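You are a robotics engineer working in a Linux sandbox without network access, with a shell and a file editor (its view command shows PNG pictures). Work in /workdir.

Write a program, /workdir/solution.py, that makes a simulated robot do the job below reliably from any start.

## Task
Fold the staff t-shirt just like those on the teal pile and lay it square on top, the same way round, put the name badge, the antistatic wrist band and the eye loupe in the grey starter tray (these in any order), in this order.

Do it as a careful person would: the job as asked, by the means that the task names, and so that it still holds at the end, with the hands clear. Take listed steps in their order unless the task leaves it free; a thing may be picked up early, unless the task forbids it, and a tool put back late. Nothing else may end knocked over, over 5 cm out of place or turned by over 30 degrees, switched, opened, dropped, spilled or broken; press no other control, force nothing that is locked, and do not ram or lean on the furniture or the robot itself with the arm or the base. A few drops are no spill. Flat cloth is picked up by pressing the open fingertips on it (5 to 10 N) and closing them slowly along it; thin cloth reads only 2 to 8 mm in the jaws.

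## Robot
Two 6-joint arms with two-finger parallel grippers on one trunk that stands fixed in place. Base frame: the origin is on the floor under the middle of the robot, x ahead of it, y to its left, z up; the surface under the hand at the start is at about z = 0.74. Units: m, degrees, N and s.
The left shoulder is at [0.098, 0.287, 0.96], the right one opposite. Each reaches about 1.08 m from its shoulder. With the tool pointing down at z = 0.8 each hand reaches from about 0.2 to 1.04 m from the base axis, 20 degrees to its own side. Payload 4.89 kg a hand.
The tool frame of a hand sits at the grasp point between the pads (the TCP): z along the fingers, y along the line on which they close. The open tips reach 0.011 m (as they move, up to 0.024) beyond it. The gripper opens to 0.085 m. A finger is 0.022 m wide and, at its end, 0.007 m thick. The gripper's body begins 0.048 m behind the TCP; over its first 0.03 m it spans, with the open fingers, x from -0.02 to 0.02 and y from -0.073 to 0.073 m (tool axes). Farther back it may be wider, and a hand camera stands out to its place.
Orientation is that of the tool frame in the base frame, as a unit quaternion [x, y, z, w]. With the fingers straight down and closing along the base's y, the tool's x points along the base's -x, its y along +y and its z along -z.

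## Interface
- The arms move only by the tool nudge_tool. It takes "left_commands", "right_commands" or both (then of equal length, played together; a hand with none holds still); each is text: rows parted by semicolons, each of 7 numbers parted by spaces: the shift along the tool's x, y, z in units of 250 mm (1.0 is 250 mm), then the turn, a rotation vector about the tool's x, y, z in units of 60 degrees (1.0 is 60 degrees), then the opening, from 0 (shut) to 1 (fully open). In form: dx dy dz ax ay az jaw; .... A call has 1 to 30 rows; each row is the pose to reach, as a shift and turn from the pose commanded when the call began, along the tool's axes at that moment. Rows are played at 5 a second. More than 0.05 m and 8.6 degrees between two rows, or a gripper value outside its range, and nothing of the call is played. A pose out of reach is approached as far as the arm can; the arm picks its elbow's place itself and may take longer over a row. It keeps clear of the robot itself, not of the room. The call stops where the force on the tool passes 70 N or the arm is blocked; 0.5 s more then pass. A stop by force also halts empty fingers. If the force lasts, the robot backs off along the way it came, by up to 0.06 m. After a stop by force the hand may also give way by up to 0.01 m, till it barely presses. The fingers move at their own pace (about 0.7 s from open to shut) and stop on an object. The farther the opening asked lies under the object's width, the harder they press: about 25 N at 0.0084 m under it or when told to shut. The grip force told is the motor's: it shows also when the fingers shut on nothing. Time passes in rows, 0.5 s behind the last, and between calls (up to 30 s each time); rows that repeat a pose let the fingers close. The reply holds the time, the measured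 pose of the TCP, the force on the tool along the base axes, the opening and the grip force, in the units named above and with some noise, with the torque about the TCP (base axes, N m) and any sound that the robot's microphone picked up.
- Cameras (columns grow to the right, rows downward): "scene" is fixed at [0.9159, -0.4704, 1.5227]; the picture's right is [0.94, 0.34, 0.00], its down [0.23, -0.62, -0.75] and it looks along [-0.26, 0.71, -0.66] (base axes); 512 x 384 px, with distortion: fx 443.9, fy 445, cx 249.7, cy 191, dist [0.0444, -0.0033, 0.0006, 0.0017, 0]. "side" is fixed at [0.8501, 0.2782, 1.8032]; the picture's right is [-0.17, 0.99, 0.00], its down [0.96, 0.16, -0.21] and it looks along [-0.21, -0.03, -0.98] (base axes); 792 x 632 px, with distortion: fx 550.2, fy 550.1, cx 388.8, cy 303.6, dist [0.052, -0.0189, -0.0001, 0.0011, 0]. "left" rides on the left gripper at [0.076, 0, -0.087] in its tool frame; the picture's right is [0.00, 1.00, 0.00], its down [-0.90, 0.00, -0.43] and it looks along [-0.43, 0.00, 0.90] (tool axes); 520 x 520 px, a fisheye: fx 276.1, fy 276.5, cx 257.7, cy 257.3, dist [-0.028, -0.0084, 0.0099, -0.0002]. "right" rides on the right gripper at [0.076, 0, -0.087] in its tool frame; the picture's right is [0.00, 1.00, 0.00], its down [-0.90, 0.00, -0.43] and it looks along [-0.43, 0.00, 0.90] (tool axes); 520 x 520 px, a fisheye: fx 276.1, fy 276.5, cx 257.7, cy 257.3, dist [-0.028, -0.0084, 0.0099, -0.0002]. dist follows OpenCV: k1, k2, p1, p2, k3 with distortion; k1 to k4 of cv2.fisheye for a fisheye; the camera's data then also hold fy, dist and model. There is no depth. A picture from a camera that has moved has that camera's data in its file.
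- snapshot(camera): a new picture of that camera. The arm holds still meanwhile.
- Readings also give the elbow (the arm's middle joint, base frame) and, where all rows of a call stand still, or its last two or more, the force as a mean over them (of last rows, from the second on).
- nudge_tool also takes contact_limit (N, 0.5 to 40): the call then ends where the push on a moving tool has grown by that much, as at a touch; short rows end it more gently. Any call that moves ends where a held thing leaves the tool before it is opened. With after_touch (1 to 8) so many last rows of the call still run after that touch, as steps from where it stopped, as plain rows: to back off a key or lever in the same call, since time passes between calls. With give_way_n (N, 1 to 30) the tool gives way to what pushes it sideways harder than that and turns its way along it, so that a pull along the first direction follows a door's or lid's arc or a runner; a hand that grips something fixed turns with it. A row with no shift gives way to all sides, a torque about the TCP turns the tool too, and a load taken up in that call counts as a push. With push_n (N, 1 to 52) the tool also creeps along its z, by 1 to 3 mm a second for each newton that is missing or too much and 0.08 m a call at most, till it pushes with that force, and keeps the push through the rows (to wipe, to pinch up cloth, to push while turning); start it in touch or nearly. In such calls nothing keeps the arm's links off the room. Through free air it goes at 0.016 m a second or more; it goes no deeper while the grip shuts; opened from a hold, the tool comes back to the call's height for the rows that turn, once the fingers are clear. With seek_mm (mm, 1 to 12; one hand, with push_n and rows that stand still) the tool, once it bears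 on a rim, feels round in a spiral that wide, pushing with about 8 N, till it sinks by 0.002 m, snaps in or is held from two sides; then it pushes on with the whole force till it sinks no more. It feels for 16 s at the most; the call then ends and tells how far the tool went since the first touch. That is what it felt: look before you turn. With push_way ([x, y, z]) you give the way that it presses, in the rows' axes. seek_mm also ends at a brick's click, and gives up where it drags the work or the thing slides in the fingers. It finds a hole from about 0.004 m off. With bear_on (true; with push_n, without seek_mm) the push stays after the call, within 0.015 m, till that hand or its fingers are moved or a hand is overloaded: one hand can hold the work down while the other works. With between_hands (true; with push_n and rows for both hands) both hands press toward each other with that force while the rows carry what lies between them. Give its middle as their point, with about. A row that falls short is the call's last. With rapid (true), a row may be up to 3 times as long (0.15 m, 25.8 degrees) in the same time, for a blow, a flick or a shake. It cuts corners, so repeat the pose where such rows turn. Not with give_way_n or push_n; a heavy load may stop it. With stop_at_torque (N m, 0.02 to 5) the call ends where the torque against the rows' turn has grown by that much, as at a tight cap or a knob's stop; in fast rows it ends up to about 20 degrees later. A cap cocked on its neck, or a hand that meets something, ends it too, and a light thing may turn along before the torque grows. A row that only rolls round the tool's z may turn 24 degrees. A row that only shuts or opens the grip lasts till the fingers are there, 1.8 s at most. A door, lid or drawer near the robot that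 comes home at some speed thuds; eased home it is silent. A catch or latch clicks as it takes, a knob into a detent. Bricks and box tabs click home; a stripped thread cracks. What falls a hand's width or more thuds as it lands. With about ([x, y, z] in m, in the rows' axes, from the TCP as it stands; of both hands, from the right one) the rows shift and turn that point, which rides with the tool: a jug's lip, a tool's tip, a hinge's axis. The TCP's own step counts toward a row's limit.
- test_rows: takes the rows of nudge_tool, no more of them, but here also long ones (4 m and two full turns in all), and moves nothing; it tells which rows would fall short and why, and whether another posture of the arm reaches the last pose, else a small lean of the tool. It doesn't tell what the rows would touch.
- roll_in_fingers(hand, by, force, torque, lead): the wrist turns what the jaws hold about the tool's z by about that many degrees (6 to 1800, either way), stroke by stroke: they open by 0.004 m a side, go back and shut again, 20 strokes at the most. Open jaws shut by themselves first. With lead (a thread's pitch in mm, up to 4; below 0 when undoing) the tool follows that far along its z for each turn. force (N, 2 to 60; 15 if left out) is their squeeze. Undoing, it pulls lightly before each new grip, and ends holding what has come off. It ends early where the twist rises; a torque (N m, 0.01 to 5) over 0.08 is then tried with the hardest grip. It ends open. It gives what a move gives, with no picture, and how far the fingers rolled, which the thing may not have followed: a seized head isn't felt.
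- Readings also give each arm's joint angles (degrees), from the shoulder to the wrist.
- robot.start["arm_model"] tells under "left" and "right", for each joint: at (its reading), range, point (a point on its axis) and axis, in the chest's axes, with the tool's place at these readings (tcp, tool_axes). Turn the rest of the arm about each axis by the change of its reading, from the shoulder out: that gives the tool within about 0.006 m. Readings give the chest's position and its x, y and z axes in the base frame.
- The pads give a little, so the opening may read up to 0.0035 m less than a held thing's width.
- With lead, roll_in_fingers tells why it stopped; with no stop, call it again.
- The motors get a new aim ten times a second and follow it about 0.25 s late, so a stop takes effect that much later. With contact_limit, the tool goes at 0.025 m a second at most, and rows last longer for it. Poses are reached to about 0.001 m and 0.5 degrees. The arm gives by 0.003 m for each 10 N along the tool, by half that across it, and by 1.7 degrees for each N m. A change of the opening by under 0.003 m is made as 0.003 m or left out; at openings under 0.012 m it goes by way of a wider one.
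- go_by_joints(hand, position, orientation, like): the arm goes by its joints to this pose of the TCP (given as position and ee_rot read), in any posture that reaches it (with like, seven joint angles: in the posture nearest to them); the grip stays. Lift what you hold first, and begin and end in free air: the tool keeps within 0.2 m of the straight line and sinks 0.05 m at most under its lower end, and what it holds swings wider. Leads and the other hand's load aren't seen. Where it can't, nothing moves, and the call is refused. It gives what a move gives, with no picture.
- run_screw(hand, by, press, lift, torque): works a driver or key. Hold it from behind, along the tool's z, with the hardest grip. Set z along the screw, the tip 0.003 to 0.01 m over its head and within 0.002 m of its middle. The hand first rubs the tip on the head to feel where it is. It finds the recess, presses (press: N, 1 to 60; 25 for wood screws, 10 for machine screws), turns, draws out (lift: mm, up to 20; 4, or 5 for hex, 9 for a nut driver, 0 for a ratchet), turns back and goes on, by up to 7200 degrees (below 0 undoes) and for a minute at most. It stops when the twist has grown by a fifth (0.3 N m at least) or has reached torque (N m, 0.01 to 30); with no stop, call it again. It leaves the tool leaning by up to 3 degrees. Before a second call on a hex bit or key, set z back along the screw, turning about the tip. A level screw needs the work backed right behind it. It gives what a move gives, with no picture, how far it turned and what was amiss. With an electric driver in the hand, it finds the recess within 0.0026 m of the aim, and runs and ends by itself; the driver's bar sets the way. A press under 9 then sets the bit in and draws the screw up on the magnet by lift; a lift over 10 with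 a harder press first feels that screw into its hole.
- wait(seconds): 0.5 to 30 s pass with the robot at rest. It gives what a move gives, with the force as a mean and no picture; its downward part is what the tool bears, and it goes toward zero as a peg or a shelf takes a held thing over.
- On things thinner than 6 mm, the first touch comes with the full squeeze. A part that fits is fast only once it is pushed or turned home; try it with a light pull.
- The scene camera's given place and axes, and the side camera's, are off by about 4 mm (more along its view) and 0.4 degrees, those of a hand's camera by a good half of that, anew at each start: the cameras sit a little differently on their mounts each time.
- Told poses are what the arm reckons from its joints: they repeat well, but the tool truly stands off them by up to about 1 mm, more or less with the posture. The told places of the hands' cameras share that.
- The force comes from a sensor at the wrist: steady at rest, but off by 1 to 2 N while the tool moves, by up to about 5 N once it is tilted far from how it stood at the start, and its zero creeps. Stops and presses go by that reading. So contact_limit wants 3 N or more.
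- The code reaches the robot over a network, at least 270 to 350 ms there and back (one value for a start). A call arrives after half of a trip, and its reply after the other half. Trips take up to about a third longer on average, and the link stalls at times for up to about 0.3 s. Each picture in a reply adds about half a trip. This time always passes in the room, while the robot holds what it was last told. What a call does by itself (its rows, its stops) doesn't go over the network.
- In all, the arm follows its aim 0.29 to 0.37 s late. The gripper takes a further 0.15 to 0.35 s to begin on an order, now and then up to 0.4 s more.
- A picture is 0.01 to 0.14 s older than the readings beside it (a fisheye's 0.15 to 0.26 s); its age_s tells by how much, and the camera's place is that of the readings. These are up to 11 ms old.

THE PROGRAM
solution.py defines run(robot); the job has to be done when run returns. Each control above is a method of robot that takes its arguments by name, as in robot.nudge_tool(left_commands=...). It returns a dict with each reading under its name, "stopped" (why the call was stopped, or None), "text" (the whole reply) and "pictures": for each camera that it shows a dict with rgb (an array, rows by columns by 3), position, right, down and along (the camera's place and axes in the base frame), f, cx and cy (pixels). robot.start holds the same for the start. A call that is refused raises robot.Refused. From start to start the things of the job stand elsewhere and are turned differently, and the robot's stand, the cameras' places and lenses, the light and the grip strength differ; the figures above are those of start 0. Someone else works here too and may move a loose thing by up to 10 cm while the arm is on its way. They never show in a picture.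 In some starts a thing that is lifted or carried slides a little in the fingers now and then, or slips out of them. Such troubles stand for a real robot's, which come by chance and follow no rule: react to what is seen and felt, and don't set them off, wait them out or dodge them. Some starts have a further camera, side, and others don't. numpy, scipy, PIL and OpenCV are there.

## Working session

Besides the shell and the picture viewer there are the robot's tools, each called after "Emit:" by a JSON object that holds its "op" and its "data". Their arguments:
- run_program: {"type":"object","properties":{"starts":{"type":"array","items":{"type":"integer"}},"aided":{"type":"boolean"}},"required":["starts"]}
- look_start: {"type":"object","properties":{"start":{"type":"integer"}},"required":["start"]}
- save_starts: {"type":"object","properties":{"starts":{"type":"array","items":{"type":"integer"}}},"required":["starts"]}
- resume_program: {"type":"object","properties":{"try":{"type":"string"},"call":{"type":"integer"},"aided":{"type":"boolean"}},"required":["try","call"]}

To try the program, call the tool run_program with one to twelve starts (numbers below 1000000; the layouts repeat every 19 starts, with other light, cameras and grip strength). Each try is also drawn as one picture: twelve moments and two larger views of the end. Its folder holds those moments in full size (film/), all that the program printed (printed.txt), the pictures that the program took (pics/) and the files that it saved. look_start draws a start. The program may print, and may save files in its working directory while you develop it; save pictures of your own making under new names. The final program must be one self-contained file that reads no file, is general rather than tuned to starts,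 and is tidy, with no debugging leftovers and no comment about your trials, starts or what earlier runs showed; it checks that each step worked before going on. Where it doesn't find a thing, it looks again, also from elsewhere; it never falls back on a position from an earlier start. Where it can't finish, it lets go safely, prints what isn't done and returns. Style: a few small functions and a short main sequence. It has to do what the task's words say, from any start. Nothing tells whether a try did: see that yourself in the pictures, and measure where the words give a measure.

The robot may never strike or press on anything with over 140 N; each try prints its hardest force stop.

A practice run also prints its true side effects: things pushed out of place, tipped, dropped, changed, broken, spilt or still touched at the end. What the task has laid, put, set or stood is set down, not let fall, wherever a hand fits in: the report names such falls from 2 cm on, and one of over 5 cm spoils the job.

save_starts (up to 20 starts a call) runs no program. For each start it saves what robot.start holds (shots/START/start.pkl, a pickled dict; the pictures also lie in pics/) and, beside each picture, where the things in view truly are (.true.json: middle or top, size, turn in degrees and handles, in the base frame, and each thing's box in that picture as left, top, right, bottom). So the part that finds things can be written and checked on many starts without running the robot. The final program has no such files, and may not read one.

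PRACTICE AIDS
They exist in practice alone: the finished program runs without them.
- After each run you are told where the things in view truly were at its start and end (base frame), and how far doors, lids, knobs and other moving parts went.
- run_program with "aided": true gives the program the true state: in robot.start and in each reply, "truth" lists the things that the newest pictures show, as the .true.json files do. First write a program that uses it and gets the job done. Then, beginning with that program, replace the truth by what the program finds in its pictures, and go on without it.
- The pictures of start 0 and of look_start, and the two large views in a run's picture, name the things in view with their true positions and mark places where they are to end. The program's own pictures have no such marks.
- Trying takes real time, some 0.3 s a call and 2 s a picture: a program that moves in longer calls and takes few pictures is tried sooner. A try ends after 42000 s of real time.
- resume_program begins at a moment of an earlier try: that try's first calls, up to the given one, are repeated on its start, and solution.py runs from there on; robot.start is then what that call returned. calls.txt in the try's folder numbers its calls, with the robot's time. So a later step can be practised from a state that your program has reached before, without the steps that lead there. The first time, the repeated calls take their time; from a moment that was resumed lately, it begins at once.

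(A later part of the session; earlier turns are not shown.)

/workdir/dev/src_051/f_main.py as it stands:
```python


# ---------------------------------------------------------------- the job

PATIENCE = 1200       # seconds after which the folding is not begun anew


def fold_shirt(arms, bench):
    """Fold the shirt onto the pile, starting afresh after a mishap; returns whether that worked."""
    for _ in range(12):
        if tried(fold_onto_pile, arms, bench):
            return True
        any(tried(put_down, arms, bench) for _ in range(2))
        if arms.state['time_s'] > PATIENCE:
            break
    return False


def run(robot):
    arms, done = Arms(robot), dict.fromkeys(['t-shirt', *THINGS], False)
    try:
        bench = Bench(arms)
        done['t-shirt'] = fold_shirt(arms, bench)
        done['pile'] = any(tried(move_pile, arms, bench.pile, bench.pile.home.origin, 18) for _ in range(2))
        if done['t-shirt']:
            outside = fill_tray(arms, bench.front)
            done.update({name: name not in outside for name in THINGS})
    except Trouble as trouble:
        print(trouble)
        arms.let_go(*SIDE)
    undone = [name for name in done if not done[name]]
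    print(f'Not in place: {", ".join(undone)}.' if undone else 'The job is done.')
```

View /tmp/m.jpg

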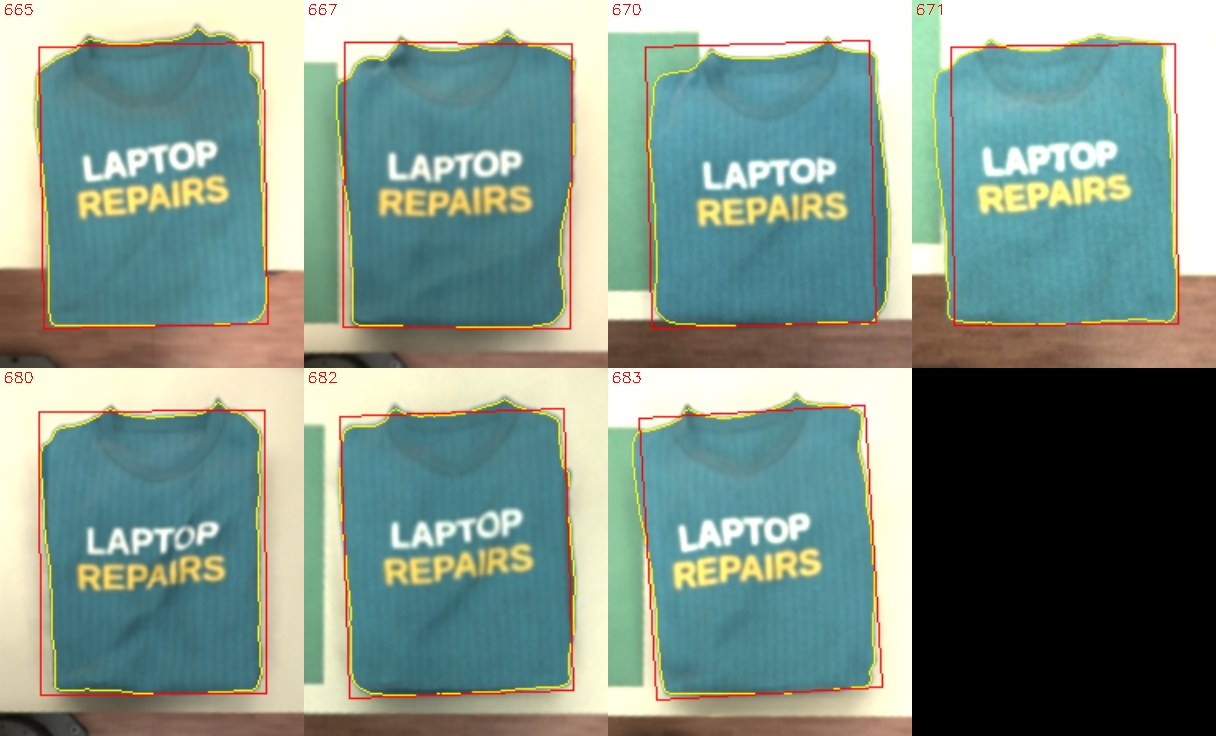

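```bash
cd /workdir; ls; wc -l src/*.py | grep -v x8; cat src/d_shirt.py
```

```text
dev
keep
pics
runs
shots
solution.py
src
start0
    57 src/a_head.py
   199 src/b_arm.py
   195 src/c_see.py
   496 src/d_shirt.py
    36 src/dbg.py
   164 src/e_things.py
    29 src/f_main.py
    83 src/x1.py
   174 src/x2.py
   193 src/x3.py
    11 src/x4.py
    11 src/x5.py
    23 src/x6.py
    32 src/x7.py
    48 src/x9.py
  1766 total
# ---------------------------------------------------------------- the shirt

STRIP = 0.665         # the shirt's length once its sides are folded in
DOUBLED = 0.39        # and once its hem is folded up
INSET = 0.023         # how far inside its sides a folded shirt is pinched
PARKED = {'left': (0.45, 0.335, 1.1), 'right': (0.5, -0.45, 1.08)}
PATIENCE = 1200       # seconds after which the shirt is not taken up anew
PILE_PLAY = 0.018, 0.03       # how far the pile may stand off its goal, sideways and lengthways


class Bench:
    """The bench's front edge, the pile, and the free lane to the left of the pile in which the shirt is folded."""

    def __init__(self, arms):
        self.front = front_edge(View(arms.look('right', (0.55, -0.18), 0.5, 12), 0))
        self.near = max(self.front + 0.055, 0.38)
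        tray, things = survey_things(arms, self.front)
        if not tray:
            raise Trouble('the tray is not to be seen')
        edges = [tray.world(np.multiply(TRAY.mark, (side, -1)) / 2)[1] for side in (-1, 1)]
        self.left = min(0.252, *edges, *[frame.origin[1] - 0.035 for frame in things.values() if frame]) - 0.015
        middle = search(arms, (self.front + 0.2, -0.18), middle_of_pile)
        height = arms.feel('right', middle)
        self.pile = Pile(arms.look('right', middle + [0.02, 0], 0.36), height)
        lack = self.pile.home.origin[1] + self.pile.size[0] / 2 + 0.747 - self.left
        self.aside = self.pile.home.origin - [0, np.clip(lack, 0, 0.14)]
        self.missed = []    # places at which the shirt, as it lies now, could not be picked up
        note('bench', self.front, self.left, self.pile.home.origin, self.pile.size, self.pile.height, 'lack', lack)  # DBG

    def shirt_in(self, picture, height=0.004):
        """A view of the lane, the shirt's mask in it, and the mask of where the shirt could not be told."""
        view = View(picture, height)
        eye, xy = picture['position'], view.xy
        at_top = xy + (eye[:2] - xy) * self.pile.height / (eye[2] - TABLE)
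        hidden = self.pile.covers(xy, 0.01) | self.pile.covers(at_top, 0.01) | (xy[..., 1] > self.left + 0.014)
        return view, view.cloth(hidden), hidden | ~view.seen


def survey(arms, xy, height=0.46):
    """A picture from the right hand, with the left one out of the way."""
    arms.go({'left': dict(at=(arms.place('left') + PARKED['left']) / 2)},
            {'left': dict(at=PARKED['left'], yaw=0), 'right': dict(at=above(xy, height), yaw=0, tilt=9, jaw=1)},
            {'rows': 2})
    return arms.picture('right')


def search(arms, xy, finder):
    """What a finder makes of a picture from high over a place or, failing that, from beside it."""
    for shift in (0, 0), (0.03, -0.25), (-0.06, 0.15):
        try:
            return finder(survey(arms, np.add(xy, shift), 0.52))
        except Trouble as trouble:
            missed = trouble
    raise missed


def push(arms, start, way, distance, lean):
    """Lower the open right hand to just above the bench and move it along; returns how far it got."""
    yaw = wrap(heading(way) - 45, 180) + 45
    rot = reaching('right', [above(start, 0.14), above(start, 0)], yaw, lean, heading(way))
    if rot is None:
        raise Trouble('the pile is out of reach')
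    across, _, along = np.abs(rot.as_matrix()[2])
    low = (0.008 if way[0] > 0.5 else 0.004) + 0.011 * across - 0.013 * along    # higher over the bench's front edge
    arms.go(*[{'right': dict(at=above(start, height), rot=rot, jaw=1)} for height in (0.14, 0.065)])
    arms.go(*[{'right': dict(at=above(xy, low), rot=rot), 'step': 0.015} for xy in (start, start + way * distance)],
            contact_limit=20)
    end = arms.place('right')
    arms.go(*[{'right': dict(at=end + [*way * -0.025, lift], rot=rot)} for lift in (0.003, 0.14)])
    return (end[:2] - start) @ way


def slide_pile(arms, pile, goal, lean):
    """Push the pile squarely, one way at a time, until it is seen at the goal."""
    for _ in range(3):
        off = pile.home.local(goal) - pile.home.local(pile.frame.origin)
        axis = np.argmax(np.abs(off) / PILE_PLAY)
        if abs(off[axis]) < PILE_PLAY[axis]:
            return
        way = np.sign(off[axis]) * pile.home.axes[axis]
        run_up = 0.027 if way[0] > 0.5 else 0.038
        gone = push(arms, pile.frame.origin - way * (pile.size[axis] / 2 + 0.047), way, abs(off[axis]) + run_up, lean)
        there = pile.frame.origin + way * max(0, gone - run_up)
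        pile.follow(arms.look('right', there + [0.02, 0], 0.36), there)
        log('slid', pile.frame.origin - goal, round(pile.frame.down, 1))  # DBG
    if np.linalg.norm(pile.frame.origin - goal) > 0.035:
        raise Trouble('the pile does not slide')


def move_pile(arms, pile, goal, lean=5):
    """Slide the pile to a goal, making its way along the bench in line with its own place.

    Fingers that lean well forward touch only its lowest shirt.
    """
    for u, _ in pile.home.local([pile.frame.origin, goal]):
        slide_pile(arms, pile, pile.home.world((u, 0)), lean)
    slide_pile(arms, pile, goal, lean)


def hang(arms, bench, hand, y):
    """Lift the shirt in one hand until it hangs clear of the bench; returns the x at which it hangs."""
    x = min(bench.front + 0.25, 0.74)
    rest = {other: dict(at=place) for other, place in PARKED.items()}
    arms.go({**rest, hand: dict(at=[x - 0.02, arms.place(hand)[1] / 2 - 0.04, 1.1], yaw=-30 * SIDE[hand])},
            {hand: dict(at=[x, y, 1.58], tilt=72)}, {'rows': 3})
    arms.check(hand)
    return x


def trail(arms, bench):
    """Hang the shirt from the right hand and draw it out over the bench; returns the spot that hung lowest."""
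    x = hang(arms, bench, 'right', 0.06)
    arms.go({'left': dict(at=[x - 0.02, 0.08, 1.02], yaw=0, jaw=1),
             'right': dict(at=[x, -0.42, 1.12], yaw=10, tilt=21)})
    arms.check('right')
    view, cloth, _ = bench.shirt_in(arms.picture('left'))
    spot = tip_of(view, cloth, (x, 9))
    show('trail', view, cloth, points=[spot[0]])  # DBG
    if spot[0][1] > -0.15:
        return spot
    arms.go({'right': dict(at=[x, -0.44, 0.8])})
    arms.let_go('right')
    return tip_of(*bench.shirt_in(survey(arms, (x, -0.2)))[:2], (x, 9))


def stretch(arms, most):
    """Move the right hand away from the left until the cloth between them is taut; returns their distance."""
    left = arms.place('left')
    apart = left + most * unit(arms.place('right') - left)
    arms.go({'right': dict(at=apart, rot=arms.rot('right'))}, contact_limit=3.5)
    arms.check('left', 'right')
    return np.linalg.norm(arms.place('right') - left)


def lay_diagonal(arms, bench):
    """Spread the shirt between the hands and lay it down, the left hand holding on; returns a picture of it."""
    x, y = np.clip(bench.front + 0.48, 0.77, 0.99), min(0.2, bench.left + 0.02)
    span = min(0.67, np.linalg.norm(arms.place('left') - arms.place('right')) + 0.06)
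    arms.go({'left': dict(at=arms.place('left') + [0, 0, 0.25])},
            {'left': dict(at=[x, y, 1.23], yaw=-70, tilt=45), 'right': dict(at=[x, y - span, 1.23], yaw=40, tilt=45)})
    span = stretch(arms, 0.74)
    arms.go({'left': dict(at=[x, y, 1.14], tilt=45), 'right': dict(at=[x, y - span, 1.14], tilt=45)},
            {'left': dict(at=[x - 0.39, y, 0.79]), 'right': dict(at=[x - 0.39, y - span + 0.01, 0.81])})
    arms.let_go('right')
    log('span', span)  # DBG
    return arms.look('right', (x - 0.17, y - 0.45), 0.42, 6)


def first_hold(bench, aim, picture):
    """Where to pick the shirt up: nearest to an aim if it is spread out, else by what sticks out most."""
    view, cloth, _ = bench.shirt_in(picture, 0.01)
    spread = cloth.sum() * view.cell ** 2 > 0.1
    (x, y), far = np.moveaxis(view.xy, -1, 0), np.linalg.norm(view.xy - ROOT['right'][:2], axis=-1)
    reach = max(1.0 if spread else 0.91, far[cloth].min(initial=9) + 0.05)
    allowed = (x > bench.front + 0.02) & (y < bench.left) & (far < reach)
    for place in bench.missed[-3:]:
        allowed &= np.linalg.norm(view.xy - place, axis=-1) > 0.05
    spot = tip_of(view, cloth & allowed, aim) if spread else lobe(view, cloth, allowed)  # DBG
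    show('heap', view, cloth, points=[spot[0]]); log('heap', cloth.sum() * view.cell ** 2)  # DBG
    return tip_of(view, cloth & allowed, aim) if spread else lobe(view, cloth, allowed)


def take_ends(arms, bench, aim):
    """Take the shirt in the right hand by a part from which it hangs long, and in the left by what hangs lowest."""
    place, across = search(arms, (bench.near + 0.15, -0.15), partial(first_hold, bench, aim))
    for _ in range(4):
        bench.missed.append(place)
        arms.pinch(right=(above(place, 0.008), across))
        place, across = trail(arms, bench)
        bench.missed.clear()
        log('trail', place[1])  # DBG
        if arms.holds('right'):
            arms.yaw['left'] = -60
            arms.pinch(left=(above(place, 0.004), across))
            return
    raise Trouble('the shirt does not hang out')


def recognise(view, cloth, blind, held):
    """The Frame of a shirt laid out from a held corner, collar to the right or left; None if its outline is unclear."""
    top = [*mirrored([NECK, COLLAR, SHOULDER]), (0, 0.02), NECK, *SLEEVE]
    guesses = (top, Frame(held + (0.26, -0.61), 134)), (mirrored(top), Frame(held + (0.26, -0.12), -134))
    shirt, miss = min((match_outline(view, cloth, blind, *guess, 0.12, 24) for guess in guesses), key=lambda m: m[1])
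    log('diagonal', round(miss * 1000, 1), round(shirt.down), 'print', len(view.lettering(cloth)[0]), 'left', shirt.local(held))  # DBG
    show('diagonal', view, cloth, [shirt.world(top if shirt.down > 0 else mirrored(top))])  # DBG
    return shirt if miss < 0.008 else None


def take_by_side(arms, bench):
    """From any heap, end with the left hand on a corner of the hem and the right on the shoulder above it.

    A shirt held by a sleeve hangs lowest by the opposite corner of the hem. So it is laid out and taken anew, at the
    best guess for the other side's sleeve, until it lies face up with its collar to the right.
    """
    aim, by_end = 99 * ray(-35), False
    while arms.state['time_s'] < PATIENCE:
        take_ends(arms, bench, aim)
        view, cloth, blind = bench.shirt_in(lay_diagonal(arms, bench))
        if cloth.sum() * view.cell ** 2 < 0.05:
            raise Trouble('the shirt has slid off the bench')
        held, peak = arms.place('left')[:2], max(view.xy[cloth].tolist())
        shirt, face_up = recognise(view, cloth, blind, held), len(view.lettering(cloth)[0]) > 60
        if shirt and face_up and shirt.down > 0:
            arms.yaw['right'] = 90
            arms.pinch(right=(above(shirt.world((0.145, 0.061)), 0.004), shirt.down + 90))
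            return
        by_end = not shirt and not by_end
        if shirt:
            aim = shirt.world((-0.27 if face_up else 0.27, 0.08))
        else:    # the peak is mostly a corner of the hem, and the sleeves lie on the far side of it
            aim = 99 * ray(90 if by_end else 40 if peak[1] < held[1] - 0.37 else -40)
        log('next', 'sleeve' if shirt else round(heading(aim)), 't', round(arms.state['time_s']))  # DBG
        arms.go({'left': dict(at=above(held, 0.015))})
        arms.let_go('left')
    raise Trouble('the shirt does not open out')


def lay_flat(arms, bench):
    """Lay the shirt on its face along the lane, with the held side and its sleeve folded onto the back."""
    near, hem, x = bench.near, bench.left - 0.029, min(bench.near + 0.5, 1.03)
    arms.go({'left': dict(at=[x - 0.3, hem, 1.1], yaw=-90), 'right': dict(at=[x - 0.15, hem - 0.55, 1.05], yaw=90)},
            {'left': dict(at=[x - 0.1, hem, 1.33], tilt=60), 'right': dict(at=[x - 0.1, hem - 0.58, 1.26], tilt=60)})
    y = hem - np.sqrt((stretch(arms, 0.66) - 0.025) ** 2 - 0.07 ** 2)

    def both(x, z, tilt, step=0.044):
        return {'left': dict(at=[x, hem, z + 0.07], tilt=tilt), 'right': dict(at=[x, y, z], tilt=tilt), 'step': step}
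    arms.go(both(x, 1.25, 75), {'rows': 3}, both(x - 0.02, 1.2, 75), both(near + 0.22, 0.98, 45, 0.035),
            both(near, 0.755, 30, 0.03), {'left': dict(at=[near + 0.08, hem - 0.008, 0.755]), 'step': 0.02})
    arms.check('left', 'right')
    arms.let_go('left', comb=(0.035, 0))
    view, cloth, _ = bench.shirt_in(arms.picture('left'))
    spot, _ = tip_of(view, cloth, (near - 0.08, hem + 0.08))
    show('corner', view, cloth, points=[spot])  # DBG
    arms.pinch(left=(above(spot, 0.008), 0))
    ends = {'left': spot[1] + 0.004, 'right': y - 0.004}
    arms.go(*[{hand: dict(at=[near + ahead, ends[hand], z], tilt=21) for hand in SIDE} | {'step': 0.03}
              for ahead, z in ((0.12, 0.91), (0.12, 0.91), (0.07, 0.81), (0, 0.755))])
    arms.check('left', 'right')
    arms.let_go('left', 'right')


def fold_over(arms, goals, height, comb, lean=0):
    """Carry pinched cloth up over its crease and down to the goals, the left hand leaning as asked; leave it there."""
    up, down = {'step': 0.033}, {'step': 0.03}
    for hand, goal in goals.items():
        (*start, z), tilt = arms.place(hand), lean * (hand == 'left')
        apex = max(0.44 * np.linalg.norm(goal - start), 0.72 * (z - TABLE))
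        up[hand] = dict(at=above((start + goal) / 2, apex), tilt=tilt)
        down[hand] = dict(at=above(goal, height), tilt=tilt)
    arms.go(up, down)
    arms.check(*goals)
    arms.let_go(*goals, opening=0.5, comb=comb)


def fold_side(arms, bench):
    """Fold the flat shirt's far side and sleeve onto its back; returns a Frame at the middle of the strip."""
    view, cloth, blind = bench.shirt_in(survey(arms, (bench.near + 0.19, bench.left - 0.43)))
    side = [*SLEEVE, HEM, (-0.05, HEM[1])]
    shirt, miss = match_outline(view, cloth, blind, side, Frame((bench.near + 0.14, bench.left - 0.712), 90), 0.07, 12)
    show('flat', view, cloth, [shirt.world(side)])  # DBG
    width, span = bench.pile.size[0] - 0.002, (0.08, 0.62)
    crease = edge(shirt, view.xy[cloth], 0, -1, span)
    log('flat', miss, round(shirt.down), 'crease', crease)  # DBG
    if miss > 0.009 or len(view.lettering(cloth)[0]) > 60:
        raise Trouble('the shirt does not lie flat on its face')
    if abs(crease[0] + width / 2 - 0.005) > 0.028 or np.ptp(crease) > 0.04:
        raise Trouble('the first side is folded in askew')
    ends = shirt.world(np.transpose([crease + width / 2, span]))
    strip = Frame(ends.mean(0), heading(ends[1] - ends[0]))
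    cuff, across = tip_of(view, cloth, shirt.world(np.add(CUFF_TOP, (0.08, -0.015))))
    corner, _ = tip_of(view, cloth, shirt.world(np.add(HEM, 0.06)))
    arms.yaw.update(left=-90, right=0)
    arms.pinch(left=(above(corner, 0.004), strip.down + 90), right=(above(cuff, 0.004), across))
    goals = {hand: strip.world(strip.local(spot) * (-1, 1) + (width + slack, 0))
             for hand, spot, slack in (('left', corner, -0.025), ('right', cuff, 0.055))}
    fold_over(arms, goals, 0.018, -0.04 * strip.axes[0])
    return strip


class Folded:
    """A folded shirt as it is seen: a Frame at its middle, its widths at both ends, its length and its flaws."""

    def __init__(self, view, cloth, guess):
        self.points, self.frame = view.xy[cloth], guess
        for _ in range(3):
            top, bottom = np.percentile(self.frame.local(self.points)[:, 1], (0.15, 99))
            span = top + 0.07, bottom - 0.03
            low, high = (edge(self.frame, self.points, 0, sign, span) for sign in (-1, 1))
            end = edge(self.frame, self.points, 1, 1, (low[1] + 0.03, high[1] - 0.03))
            slant = np.degrees(np.diff(low + high)[0] / np.diff(span)[0] / 2)
            middle = self.frame.world((np.mean([low, high]), (top + end.mean()) / 2))
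            self.frame = Frame(middle, self.frame.down - slant)
        self.widths, self.length, self.skew = high - low, end.mean() - top, end[1] - end[0]
        self.sticking = (np.abs(self.frame.local(self.points)) - (self.widths.mean() / 2, self.length / 2)).max()

    def sides(self, v):
        """Where the left hand and the right pinch it at this level."""
        return np.array([edge(self.frame, self.points, 0, sign, (v - 0.02, v + 0.02)).mean() - sign * INSET
                         for sign in (-1, 1)])

    def corners(self, end, inside):
        """The spots for both hands, this far inside its end on the collar's side (-1) or its other end (1)."""
        us = self.sides(end * (self.length / 2 - 0.04))
        return dict(zip(SIDE, np.transpose([us, edge(self.frame, self.points, 1, end, us) - end * inside])))

    def shoulders(self, inside):
        """The spots for both hands, this far inside its sloping shoulders."""
        return {hand: (u, edge(self.frame, self.points, 1, -1, (u - 0.012, u + 0.012)).mean() + inside)
                for hand, u in zip(SIDE, self.sides(0.1 - self.length / 2))}


def measure(arms, bench, guess, length, play=0.04):
    """Look at the folded shirt, and make sure that it is square, about as wide as the pile and about this long."""
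    view, cloth, _ = bench.shirt_in(survey(arms, guess.origin + [0.03, 0], 0.42), 0.01)
    tag = 'strip' if length > 0.5 else 'double' if length > 0.33 else 'parcel'; show(tag, view, cloth)  # DBG
    if cloth.sum() * view.cell ** 2 < 0.035:
        raise Trouble('the folded shirt is not to be seen')
    folded = Folded(view, cloth, guess)
    log(tag, round(folded.frame.down), 'w', folded.widths, 'l', folded.length, 'skew', folded.skew, 'out', folded.sticking, 'at', folded.frame.origin - guess.origin)  # DBG
    flaws = [*(folded.widths + 0.005 - bench.pile.size[0]), folded.length - length, folded.skew, folded.sticking]
    if (np.abs(flaws) > (0.035, 0.035, play, 0.03, 0.025)).any():
        raise Trouble('the shirt is not folded square')
    return folded


def fold_hem(arms, bench, strip):
    """Fold the strip's hem up to its shoulder blades, and measure the result.

    Lifting the hem first draws the shoulders nearer, into the left hand's reach.
    """
    frame, top, corners = strip.frame, -strip.length / 2, strip.corners(1, 0.014)
    inside = {hand: max(0, frame.world(spot)[1] - bench.left + 0.028) for hand, spot in corners.items()}
    arms.pinch(0.5, 0.003, **{hand: (above(frame.world(spot - (0, inside[hand])), 0.007), frame.down + 180)
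                              for hand, spot in corners.items()})
    arms.go({'left': dict(at=arms.place('left') + [0, 0, 0.31], tilt=21),
             'right': dict(at=arms.place('right') + [0, 0, 0.31]), 'step': 0.03})
    shift = strip.sides(top + 0.2).mean() - np.mean([u for u, _ in corners.values()])
    goals = {hand: frame.world((u + shift + 0.004 * SIDE[hand], top + 0.32 + inside[hand]))
             for hand, (u, _) in corners.items()}
    log('inside', *inside.values())  # DBG
    fold_over(arms, goals, 0.025, -0.06 * frame.axes[1], 21)
    return measure(arms, bench, Frame(frame.world((0, top + 0.35)), frame.down), DOUBLED, 0.023)


def fold_shoulders(arms, bench, doubled, bare):
    """Turn the shoulders, which lie bare for this far, back over the hem, so that one pinch will hold both."""
    frame, spots = doubled.frame, doubled.shoulders(0.022)
    flap = np.clip(bare + 0.085, 0.15, 0.18)
    log('shoulders', np.array(list(spots.values())) + (0, doubled.length / 2), 'flap', flap)  # DBG
    arms.pinch(0.5, 0.003, left=(above(frame.world(spots['left']), 0.007), frame.down - 45, 21),
               right=(above(frame.world(spots['right']), 0.007), frame.down))
    goals = {hand: frame.world((u, 2 * flap - doubled.length - v - 0.02)) for hand, (u, v) in spots.items()}
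    arms.yaw['left'] = 0
    fold_over(arms, goals, 0.028, 0.03 * frame.axes[1], 21)
    return measure(arms, bench, Frame(frame.world((0, flap / 2)), frame.down), doubled.length - flap)


def pile_place(bench, folded):
    """Where the pile is beside the folded shirt, with its far corners in the left hand's reach."""
    y = folded.frame.origin[1] - (folded.length + bench.pile.size[0]) / 2 - 0.07
    x, home = np.sqrt(0.95 ** 2 - (0.3 - y) ** 2) - 0.06, bench.pile.home.origin[0]
    return np.array([np.clip(x, home - 0.11, home), y])


def abreast(middle, across, span, height, step=0.03, tilt=15, toward=None):
    """A leg that takes both hands to the ends of a level bar, which points from the left hand to the right."""
    half = span / 2 * ray(across)
    return {'left': dict(at=above(middle - half, height), yaw=across, tilt=tilt, toward=toward),
            'right': dict(at=above(middle + half, height), yaw=across), 'step': step}


def lay_on_pile(arms, pile, parcel):
    """Hang the parcel by its shoulder end and lay it face up on the pile, its shoulders hanging over the far end."""
    spots = parcel.corners(-1, 0.027)
    arms.yaw.update(left=0, right=0)
    arms.pinch(0.9, 0.005, **{hand: (above(parcel.frame.world(spot), 0.016), parcel.frame.down, 0, 24)
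                              for hand, spot in spots.items()})
    middle, span = np.mean(list(spots.values()), axis=0), spots['right'][0] - spots['left'][0]
    drop, end = parcel.length - 0.02, -pile.size[1] / 2
    first, last, high = parcel.frame.down - 90, wrap(pile.frame.down + 90), pile.height + drop + 0.06
    lifted, start = parcel.frame.world(middle + (0, 0.15)), pile.frame.world((0, end + drop - 0.02))
    rise = [abreast(parcel.frame.world(middle + (0, 0.07)), first, span, 0.15), abreast(lifted, first, span, high)]
    turn = [abreast(lifted + (start - lifted) * t, first + (last - first) * t, span, high)
            for t in np.linspace(0, 1, 4)]
    descent = (drop - 0.02, drop + 0.01), (drop - 0.1, drop - 0.05), (-0.01, 0.14), (-0.04, 0.1), (0, 0.02)
    lay = [abreast(pile.frame.world((0, end + short)), last, span, pile.height + height, 0.022)
           for short, height in descent]
    for legs in [*rise, {'rows': 3}], [*turn, {'rows': 5}], lay:
        arms.go(*legs)
        arms.check('left', 'right')
    arms.let_go('left', 'right', opening=0.5)
    return end + drop - 0.05


def fold_on_pile(view, pile, level):
    """How far along the pile the fold of the shirt on it lies, near a level: on the left and on the right."""
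    vs, found = np.arange(level - 0.08, level + 0.08, CELL), {}
    for hand, side in SIDE.items():
        band = pile.frame.world(np.stack(np.meshgrid(side * np.arange(0.07, 0.12, CELL), vs), -1))
        shade = np.median(view.sample(np.log(view.rgb[..., 2]), band), axis=1)
        step = np.convolve(shade, [-1, -1, -1, 0, 1, 1, 1], 'valid') / 3
        note('fold', hand, vs[3 + step.argmax()], step.max(), 'expected', level)  # DBG
        found[hand] = vs[3 + step.argmax()] if step.max() > 0.1 else level
    return found


def draw_back(arms, pile, parcel, level):
    """Draw the shirt on the pile back by its fold, which pulls its shoulders out flat, until it lies square."""
    frame, span, across = pile.frame, parcel.widths[1] - 2 * INSET, wrap(pile.frame.down + 90)
    view = View(survey(arms, frame.origin + [0.02, 0], 0.38), pile.height + 0.015)
    report(view.picture, pile, 'past')  # DBG
    levels, points = fold_on_pile(view, pile, level), view.xy[view.cloth()]
    lying, middle = (np.mean([edge(frame, points, 0, sign, vs) for sign in (-1, 1)]).clip(-0.025, 0.025)
                     for vs in ((-0.15, -0.08), (0.04, 0.15)))    # the shirt's middle line, and the bare pile's
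    log('middles', lying, middle, 'levels', *levels.values())  # DBG
    arms.yaw.update(left=across, right=across)
    spots = {hand: frame.world((lying + SIDE[hand] * span / 2, v - 0.02)) for hand, v in levels.items()}
    arms.pinch(0.5, 0.003, **{hand: (above(spots[hand], pile.height + 0.018), frame.down - 180) for hand in SIDE})
    start, goal = max(levels.values()) + 0.02, pile.size[1] / 2 - 0.019
    arms.go(abreast(frame.world((lying, start)), across, span, pile.height + 0.065, 0.02, 30),
            *[abreast(frame.world((middle - 0.001, v)), across - 2, span, pile.height + height, 0.02, 36, across - 55)
              for v, height in ((goal - 0.03, 0.06), (goal, 0.02))])
    arms.check('left', 'right')
    arms.let_go('left', 'right', opening=0.5, comb=0.02 * frame.axes[1])


def check_on_pile(arms, pile):
    """Make sure that the shirt lies within the pile's outline, with its print where the pile had its own."""
    picture = survey(arms, pile.frame.origin - [0.06, 0])
    pile.follow(picture, pile.frame.origin)
    view = View(picture, pile.height + 0.01)
    cloth = view.cloth()
    white, _ = view.lettering(cloth)
    report(picture, pile, 'laid')  # DBG
    if len(white) < 60:
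        raise Trouble('the shirt does not lie face up on the pile')
    off = np.abs(pile.frame.local(white).mean(0) - pile.lettering + (0, 0.028))
    over = np.ptp(pile.frame.local(view.xy[cloth]), axis=0) - pile.size
    log('check', off, over, 'own print', pile.lettering)  # DBG
    if (off > (0.03, 0.035)).any() or (over > (0.03, 0.045)).any():
        raise Trouble('the shirt does not lie square on the pile')


def report(picture, pile, tag):  # DBG
    view = View(picture, pile.height + 0.015)  # DBG
    box, cloth = np.array([[1, 1], [1, -1], [-1, -1], [-1, 1], [1, 1]]) / 2, view.cloth()  # DBG
    show(tag, view, cloth, [pile.frame.world(box * pile.size)])  # DBG
    note('PILE', tag, pile.frame.origin, pile.frame.down, pile.size, pile.height)  # DBG
    local, white = pile.frame.local(view.xy[cloth]), pile.frame.local(view.lettering(cloth)[0])  # DBG
    log(tag, 'over', -local.min(0) - pile.size / 2, local.max(0) - pile.size / 2, 'print', *([white.mean(0)] if len(white) > 50 else []))  # DBG


def put_down(arms, bench):
    """Free the hands; if one still holds the shirt, it lowers it onto the lane's left end first."""
    holder = next((hand for hand in ('right', 'left') if arms.holds(hand)), None)
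    arms.let_go(*[hand for hand in SIDE if hand != holder])
    if holder:
        y = bench.left - 0.19
        x = hang(arms, bench, holder, y)
        arms.go({holder: dict(at=[x + 0.05, y, TABLE + 0.08])})
        arms.let_go(holder)
    survey(arms, (bench.near + 0.15, -0.2))


def clear_pile(arms, bench):
    """Take the shirt away from the pile if it lies on it or close by."""
    pile = bench.pile
    view, cloth, _ = bench.shirt_in(survey(arms, pile.frame.origin + [0.02, 0.15]), 0.01)
    depth = depth_inside(view, cloth) * (view.xy[..., 0] > bench.front + 0.02)
    show('clear', view, cloth)  # DBG
    if depth.max() < 0.03:
        spot = above(pile.frame.origin, pile.height + 0.015)
    elif pile.covers(view.xy[cloth], 0.065).any():
        spot = above(view.xy.reshape(-1, 2)[depth.argmax()], 0.02)
    else:
        return
    arms.pinch(0.7, right=(spot, 90))
    put_down(arms, bench)


def fold_onto_pile(arms, bench):
    """Fold the shirt face down in the lane, slide the pile up to it, and turn it over onto the pile."""
    pile = bench.pile
    if pile.frame.origin[1] > pile.home.origin[1] + 0.05:
        clear_pile(arms, bench)
    move_pile(arms, pile, bench.aside)
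    take_by_side(arms, bench)
    lay_flat(arms, bench)
    strip = measure(arms, bench, fold_side(arms, bench), STRIP)
    doubled = fold_hem(arms, bench, strip)
    parcel = fold_shoulders(arms, bench, doubled, 2 * doubled.length - strip.length)
    move_pile(arms, pile, pile_place(bench, parcel))
    draw_back(arms, pile, parcel, lay_on_pile(arms, pile, parcel))
    check_on_pile(arms, pile)
```

```bash
cd /workdir; cat src/f_main.py; cat dev/ed.py; cat dev/build.py
```

```text
# ---------------------------------------------------------------- the job

def fold_shirt(arms, bench):
    """Fold the shirt onto the pile, starting afresh after a mishap; returns whether that worked."""
    for _ in range(20):
        if tried(fold_onto_pile, arms, bench):
            return True
        any(tried(put_down, arms, bench) for _ in range(2))
        if arms.state['time_s'] > PATIENCE:
            break
    return False


def run(robot):
    arms, done = Arms(robot), dict.fromkeys(['t-shirt', *THINGS], False)
    try:
        bench = Bench(arms)
        done['t-shirt'] = fold_shirt(arms, bench)
        done['pile'] = any(tried(move_pile, arms, bench.pile, bench.pile.home.origin, 18) for _ in range(2))
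        if done['t-shirt']:
            outside = fill_tray(arms, bench.front)
            done.update({name: name not in outside for name in THINGS})
    except Trouble as trouble:
        print(trouble)
        arms.let_go(*SIDE)
    undone = [name for name in done if not done[name]]
    print(f'Not in place: {", ".join(undone)}.' if undone else 'The job is done.')
def sub(path, old, new):
    s=open(path).read(); assert s.count(old)==1,(path,old,s.count(old)); open(path,'w').write(s.replace(old,new))
def between(path, a, b, new):
    s=open(path).read(); i=s.index(a); j=s.index(b,i+1) if b else len(s); open(path,'w').write(s[:i]+new+s[j:])
c='/workdir/src/c_see.py'; d='/workdir/src/d_shirt.py'; b='/workdir/src/b_arm.py'; x='/workdir/src/x6.py'; m='/workdir/dev/m1.py'
import sys,re
def build(parts,final=False,out='/workdir/solution.py'):
    s=''.join(open('/workdir/src/'+p+'.py').read() for p in parts)
    if final:
        s=re.sub(r'# DBG-BEGIN.*?# DBG-END\n\n\n','',s,flags=re.S)
        s=''.join(l for l in s.splitlines(True) if not l.rstrip().endswith('# DBG'))
    s=re.sub(r'\n{4,}','\n\n\n',re.sub(r'\n+(?=# -----)','\n\n\n',s))
    open(out,'w').write(s.rstrip()+'\n')
if __name__=='__main__':
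    a=sys.argv[1:]; final='--final' in a; a=[x for x in a if x!='--final']; build(['a_head','dbg']+a,final)
```

```bash
cd /workdir; cat src/dbg.py; for d in runs/051_* runs/053_*; do echo -n "$d  "; tail -1 $d/calls.txt | cut -c1-60 | tr '\n' ' '; stat -c '%y' $d/calls.txt | cut -c1-19; done; ls -la --time-style=full-iso runs | tail -45; nproc; uptime
```

```text
# DBG-BEGIN
QUIET = False
T0 = time.time()
COUNT = [0]
CALLS = [0]
def log(*a):
    if not QUIET:
        print(*[np.round(x, 3).tolist() if isinstance(x, (np.ndarray, float, np.floating)) else x for x in a], flush=True)
def note(*a):
    if not QUIET:
        open('trace.txt', 'a').write('# ' + ' '.join(str(np.round(np.asarray(x, float), 3).tolist() if isinstance(x, (np.ndarray, float, np.floating)) else x) for x in a) + '\n')
def trace(arms, options):
    s = arms.state
    line = '   t=%.1f/%.0f ' % (s['time_s'], time.time() - T0) + ' '.join('%s%s f%s w%.1f' % (h[0], np.round(s[h + '_position'], 3).tolist(), s[h + '_ft_force'], s[h + '_grip_width'] * 1000) for h in SIDE) + ' %s %s' % (options or '', (s['stopped'] or '')[:120])
    for t in s.get('truth') or []:
        if 'neck' in t:
            line += '\n        own %s neck %s open %s top %s corners %s' % (t['own_corners'], t['neck'], t['lies_open'], t['top_z'], t['corners'])
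    if not QUIET:
        open('trace.txt', 'a').write(line + '\n')
def show(tag, view, mask=None, lines=(), points=()):
    im = np.clip(view.rgb - 2, 0, 255).astype(np.uint8)[..., ::-1].copy()
    im[~view.seen] //= 2
    if mask is not None:
        im[mask & ~ndimage.binary_erosion(mask)] = (0, 255, 255)
    px = lambda xy: np.rint(np.moveaxis(view.index(xy), 0, -1)[..., ::-1]).astype(np.int32)
    for line in lines:
        cv2.polylines(im, [px(np.array(line))], False, (0, 0, 255), 1)
    for p in points:
        cv2.circle(im, tuple(int(v) for v in px(np.array(p[:2]))), 3, (255, 0, 255), -1)
    COUNT[0] += 1
    cv2.imwrite('v%02d_%s.png' % (COUNT[0], tag), im[::-1, ::-1])
OUTLINE = [(0, 0.02), NECK, COLLAR, SHOULDER, CUFF_TOP, CUFF_LOW, ARMPIT, HEM]
OUTLINE = OUTLINE + [(-u, v) for u, v in OUTLINE[::-1]]
# DBG-END


runs/051_start646  259 993.0 s snapshot 1970-01-01 00:00:00
runs/051_start648  129 470.8 s snapshot 1970-01-01 00:00:00
runs/051_start650  121 442.6 s snapshot 1970-01-01 00:00:00
runs/051_start651  138 501.7 s snapshot 1970-01-01 00:00:00
runs/051_start654  416 1495.0 s snapshot 1970-01-01 00:00:00
runs/051_start655  130 494.1 s snapshot 1970-01-01 00:00:00
runs/051_start658  183 594.2 s snapshot 1970-01-01 00:00:00
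runs/051_start659  122 446.4 s snapshot 1970-01-01 00:00:00
runs/051_start661  121 449.4 s snapshot 1970-01-01 00:00:00
runs/051_start662  263 953.9 s snapshot 1970-01-01 00:00:00
runs/051_start663  243 917.9 s snapshot 1970-01-01 00:00:00
runs/051_start664  146 525.9 s snapshot 1970-01-01 00:00:00
runs/053_start665  220 850.5 s nudge_tool 1970-01-01 00:00:00
runs/053_start667  216 851.9 s nudge_tool 1970-01-01 00:00:00
runs/053_start669  227 852.4 s nudge_tool 1970-01-01 00:00:00
runs/053_start670  218 850.5 s nudge_tool 1970-01-01 00:00:00
runs/053_start671  192 791.3 s snapshot 1970-01-01 00:00:00
runs/053_start673  218 853.2 s nudge_tool 1970-01-01 00:00:00
runs/053_start674  228 853.3 s nudge_tool 1970-01-01 00:00:00
runs/053_start677  229 853.6 s nudge_tool 1970-01-01 00:00:00
runs/053_start678  226 852.3 s nudge_tool 1970-01-01 00:00:00
runs/053_start680  205 850.4 s nudge_tool 1970-01-01 00:00:00
runs/053_start682  224 853.5 s nudge_tool 1970-01-01 00:00:00
runs/053_start683  215 851.8 s nudge_tool 1970-01-01 00:00:00
drwxr-xr-x   2 agent agent 4096 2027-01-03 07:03:38.091546212 +0000 047_start620
drwxr-xr-x   2 agent agent 4096 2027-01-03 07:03:38.087546212 +0000 047_start621
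drwxr-xr-x   2 agent agent 4096 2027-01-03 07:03:38.095546212 +0000 047_start623
drwxr-xr-x   2 agent agent 4096 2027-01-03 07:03:38.095546212 +0000 047_start625
drwxr-xr-x   2 agent agent 4096 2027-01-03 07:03:38.083546212 +0000 047_start626
drwxr-xr-x   2 agent agent 4096 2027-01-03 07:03:42.743546408 +0000 048_start0
drwxr-xr-x   2 agent agent 4096 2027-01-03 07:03:42.743546408 +0000 049_start627
drwxr-xr-x   2 agent agent 4096 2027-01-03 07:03:42.751546409 +0000 049_start628
drwxr-xr-x   2 agent agent 4096 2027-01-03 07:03:42.759546409 +0000 049_start630
drwxr-xr-x   2 agent agent 4096 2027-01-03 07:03:42.759546409 +0000 049_start631
drwxr-xr-x   2 agent agent 4096 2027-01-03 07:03:42.751546409 +0000 049_start632
drwxr-xr-x   2 agent agent 4096 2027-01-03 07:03:42.755546409 +0000 049_start633
drwxr-xr-x   2 agent agent 4096 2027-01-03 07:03:42.759546409 +0000 049_start635
drwxr-xr-x   2 agent agent 4096 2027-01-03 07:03:42.747546409 +0000 049_start636
drwxr-xr-x   2 agent agent 4096 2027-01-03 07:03:42.747546409 +0000 049_start639
drwxr-xr-x   2 agent agent 4096 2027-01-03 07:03:42.751546409 +0000 049_start642
drwxr-xr-x   2 agent agent 4096 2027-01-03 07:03:44.243546472 +0000 049_start644
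drwxr-xr-x   2 agent agent 4096 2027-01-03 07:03:42.755546409 +0000 049_start645
drwxr-xr-x   2 agent agent 4096 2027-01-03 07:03:44.239546471 +0000 050_start0
drwxr-xr-x   4 agent agent 4096 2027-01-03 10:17:49.988037670 +0000 051_start646
drwxr-xr-x   4 agent agent 4096 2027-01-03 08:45:35.231804223 +0000 051_start648
drwxr-xr-x   4 agent agent 4096 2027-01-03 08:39:50.327789675 +0000 051_start650
drwxr-xr-x   4 agent agent 4096 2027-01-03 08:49:26.775813989 +0000 051_start651
drwxr-xr-x   4 agent agent 4096 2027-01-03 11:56:56.432288481 +0000 051_start654
drwxr-xr-x   4 agent agent 4096 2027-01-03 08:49:55.991815221 +0000 051_start655
drwxr-xr-x   4 agent agent 4096 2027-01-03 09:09:34.467864927 +0000 051_start658
drwxr-xr-x   4 agent agent 4096 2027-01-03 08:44:53.951802482 +0000 051_start659
drwxr-xr-x   4 agent agent 4096 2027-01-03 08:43:09.167798062 +0000 051_start661
drwxr-xr-x   4 agent agent 4096 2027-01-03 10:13:17.048026158 +0000 051_start662
drwxr-xr-x   4 agent agent 4096 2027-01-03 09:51:08.263970112 +0000 051_start663
drwxr-xr-x   4 agent agent 4096 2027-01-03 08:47:54.527810098 +0000 051_start664
drwxr-xr-x   4 agent agent 4096 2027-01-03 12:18:47.892343796 +0000 052_start0
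drwxr-xr-x   4 agent agent 4096 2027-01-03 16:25:43.600968698 +0000 053_start665
drwxr-xr-x   4 agent agent 4096 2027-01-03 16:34:36.072991157 +0000 053_start667
drwxr-xr-x   4 agent agent 4096 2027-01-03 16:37:50.208999345 +0000 053_start669
drwxr-xr-x   4 agent agent 4096 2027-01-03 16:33:51.724989286 +0000 053_start670
drwxr-xr-x   4 agent agent 4096 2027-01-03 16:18:53.304951392 +0000 053_start671
drwxr-xr-x   4 agent agent 4096 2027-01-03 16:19:50.984953825 +0000 053_start673
drwxr-xr-x   4 agent agent 4096 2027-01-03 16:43:07.897012745 +0000 053_start674
drwxr-xr-x   4 agent agent 4096 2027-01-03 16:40:15.101005456 +0000 053_start677
drwxr-xr-x   4 agent agent 4096 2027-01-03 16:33:39.072988752 +0000 053_start678
drwxr-xr-x   4 agent agent 4096 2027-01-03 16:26:12.216969905 +0000 053_start680
drwxr-xr-x   4 agent agent 4096 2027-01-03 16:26:18.604970174 +0000 053_start682
drwxr-xr-x   4 agent agent 4096 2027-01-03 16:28:32.344975815 +0000 053_start683
drwxr-xr-x   3 agent agent 4096 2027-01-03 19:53:35.145494727 +0000 054_start0
2
 20:00:33 up 12:58,  0 users,  load average: 0.09, 0.10, 0.03
```

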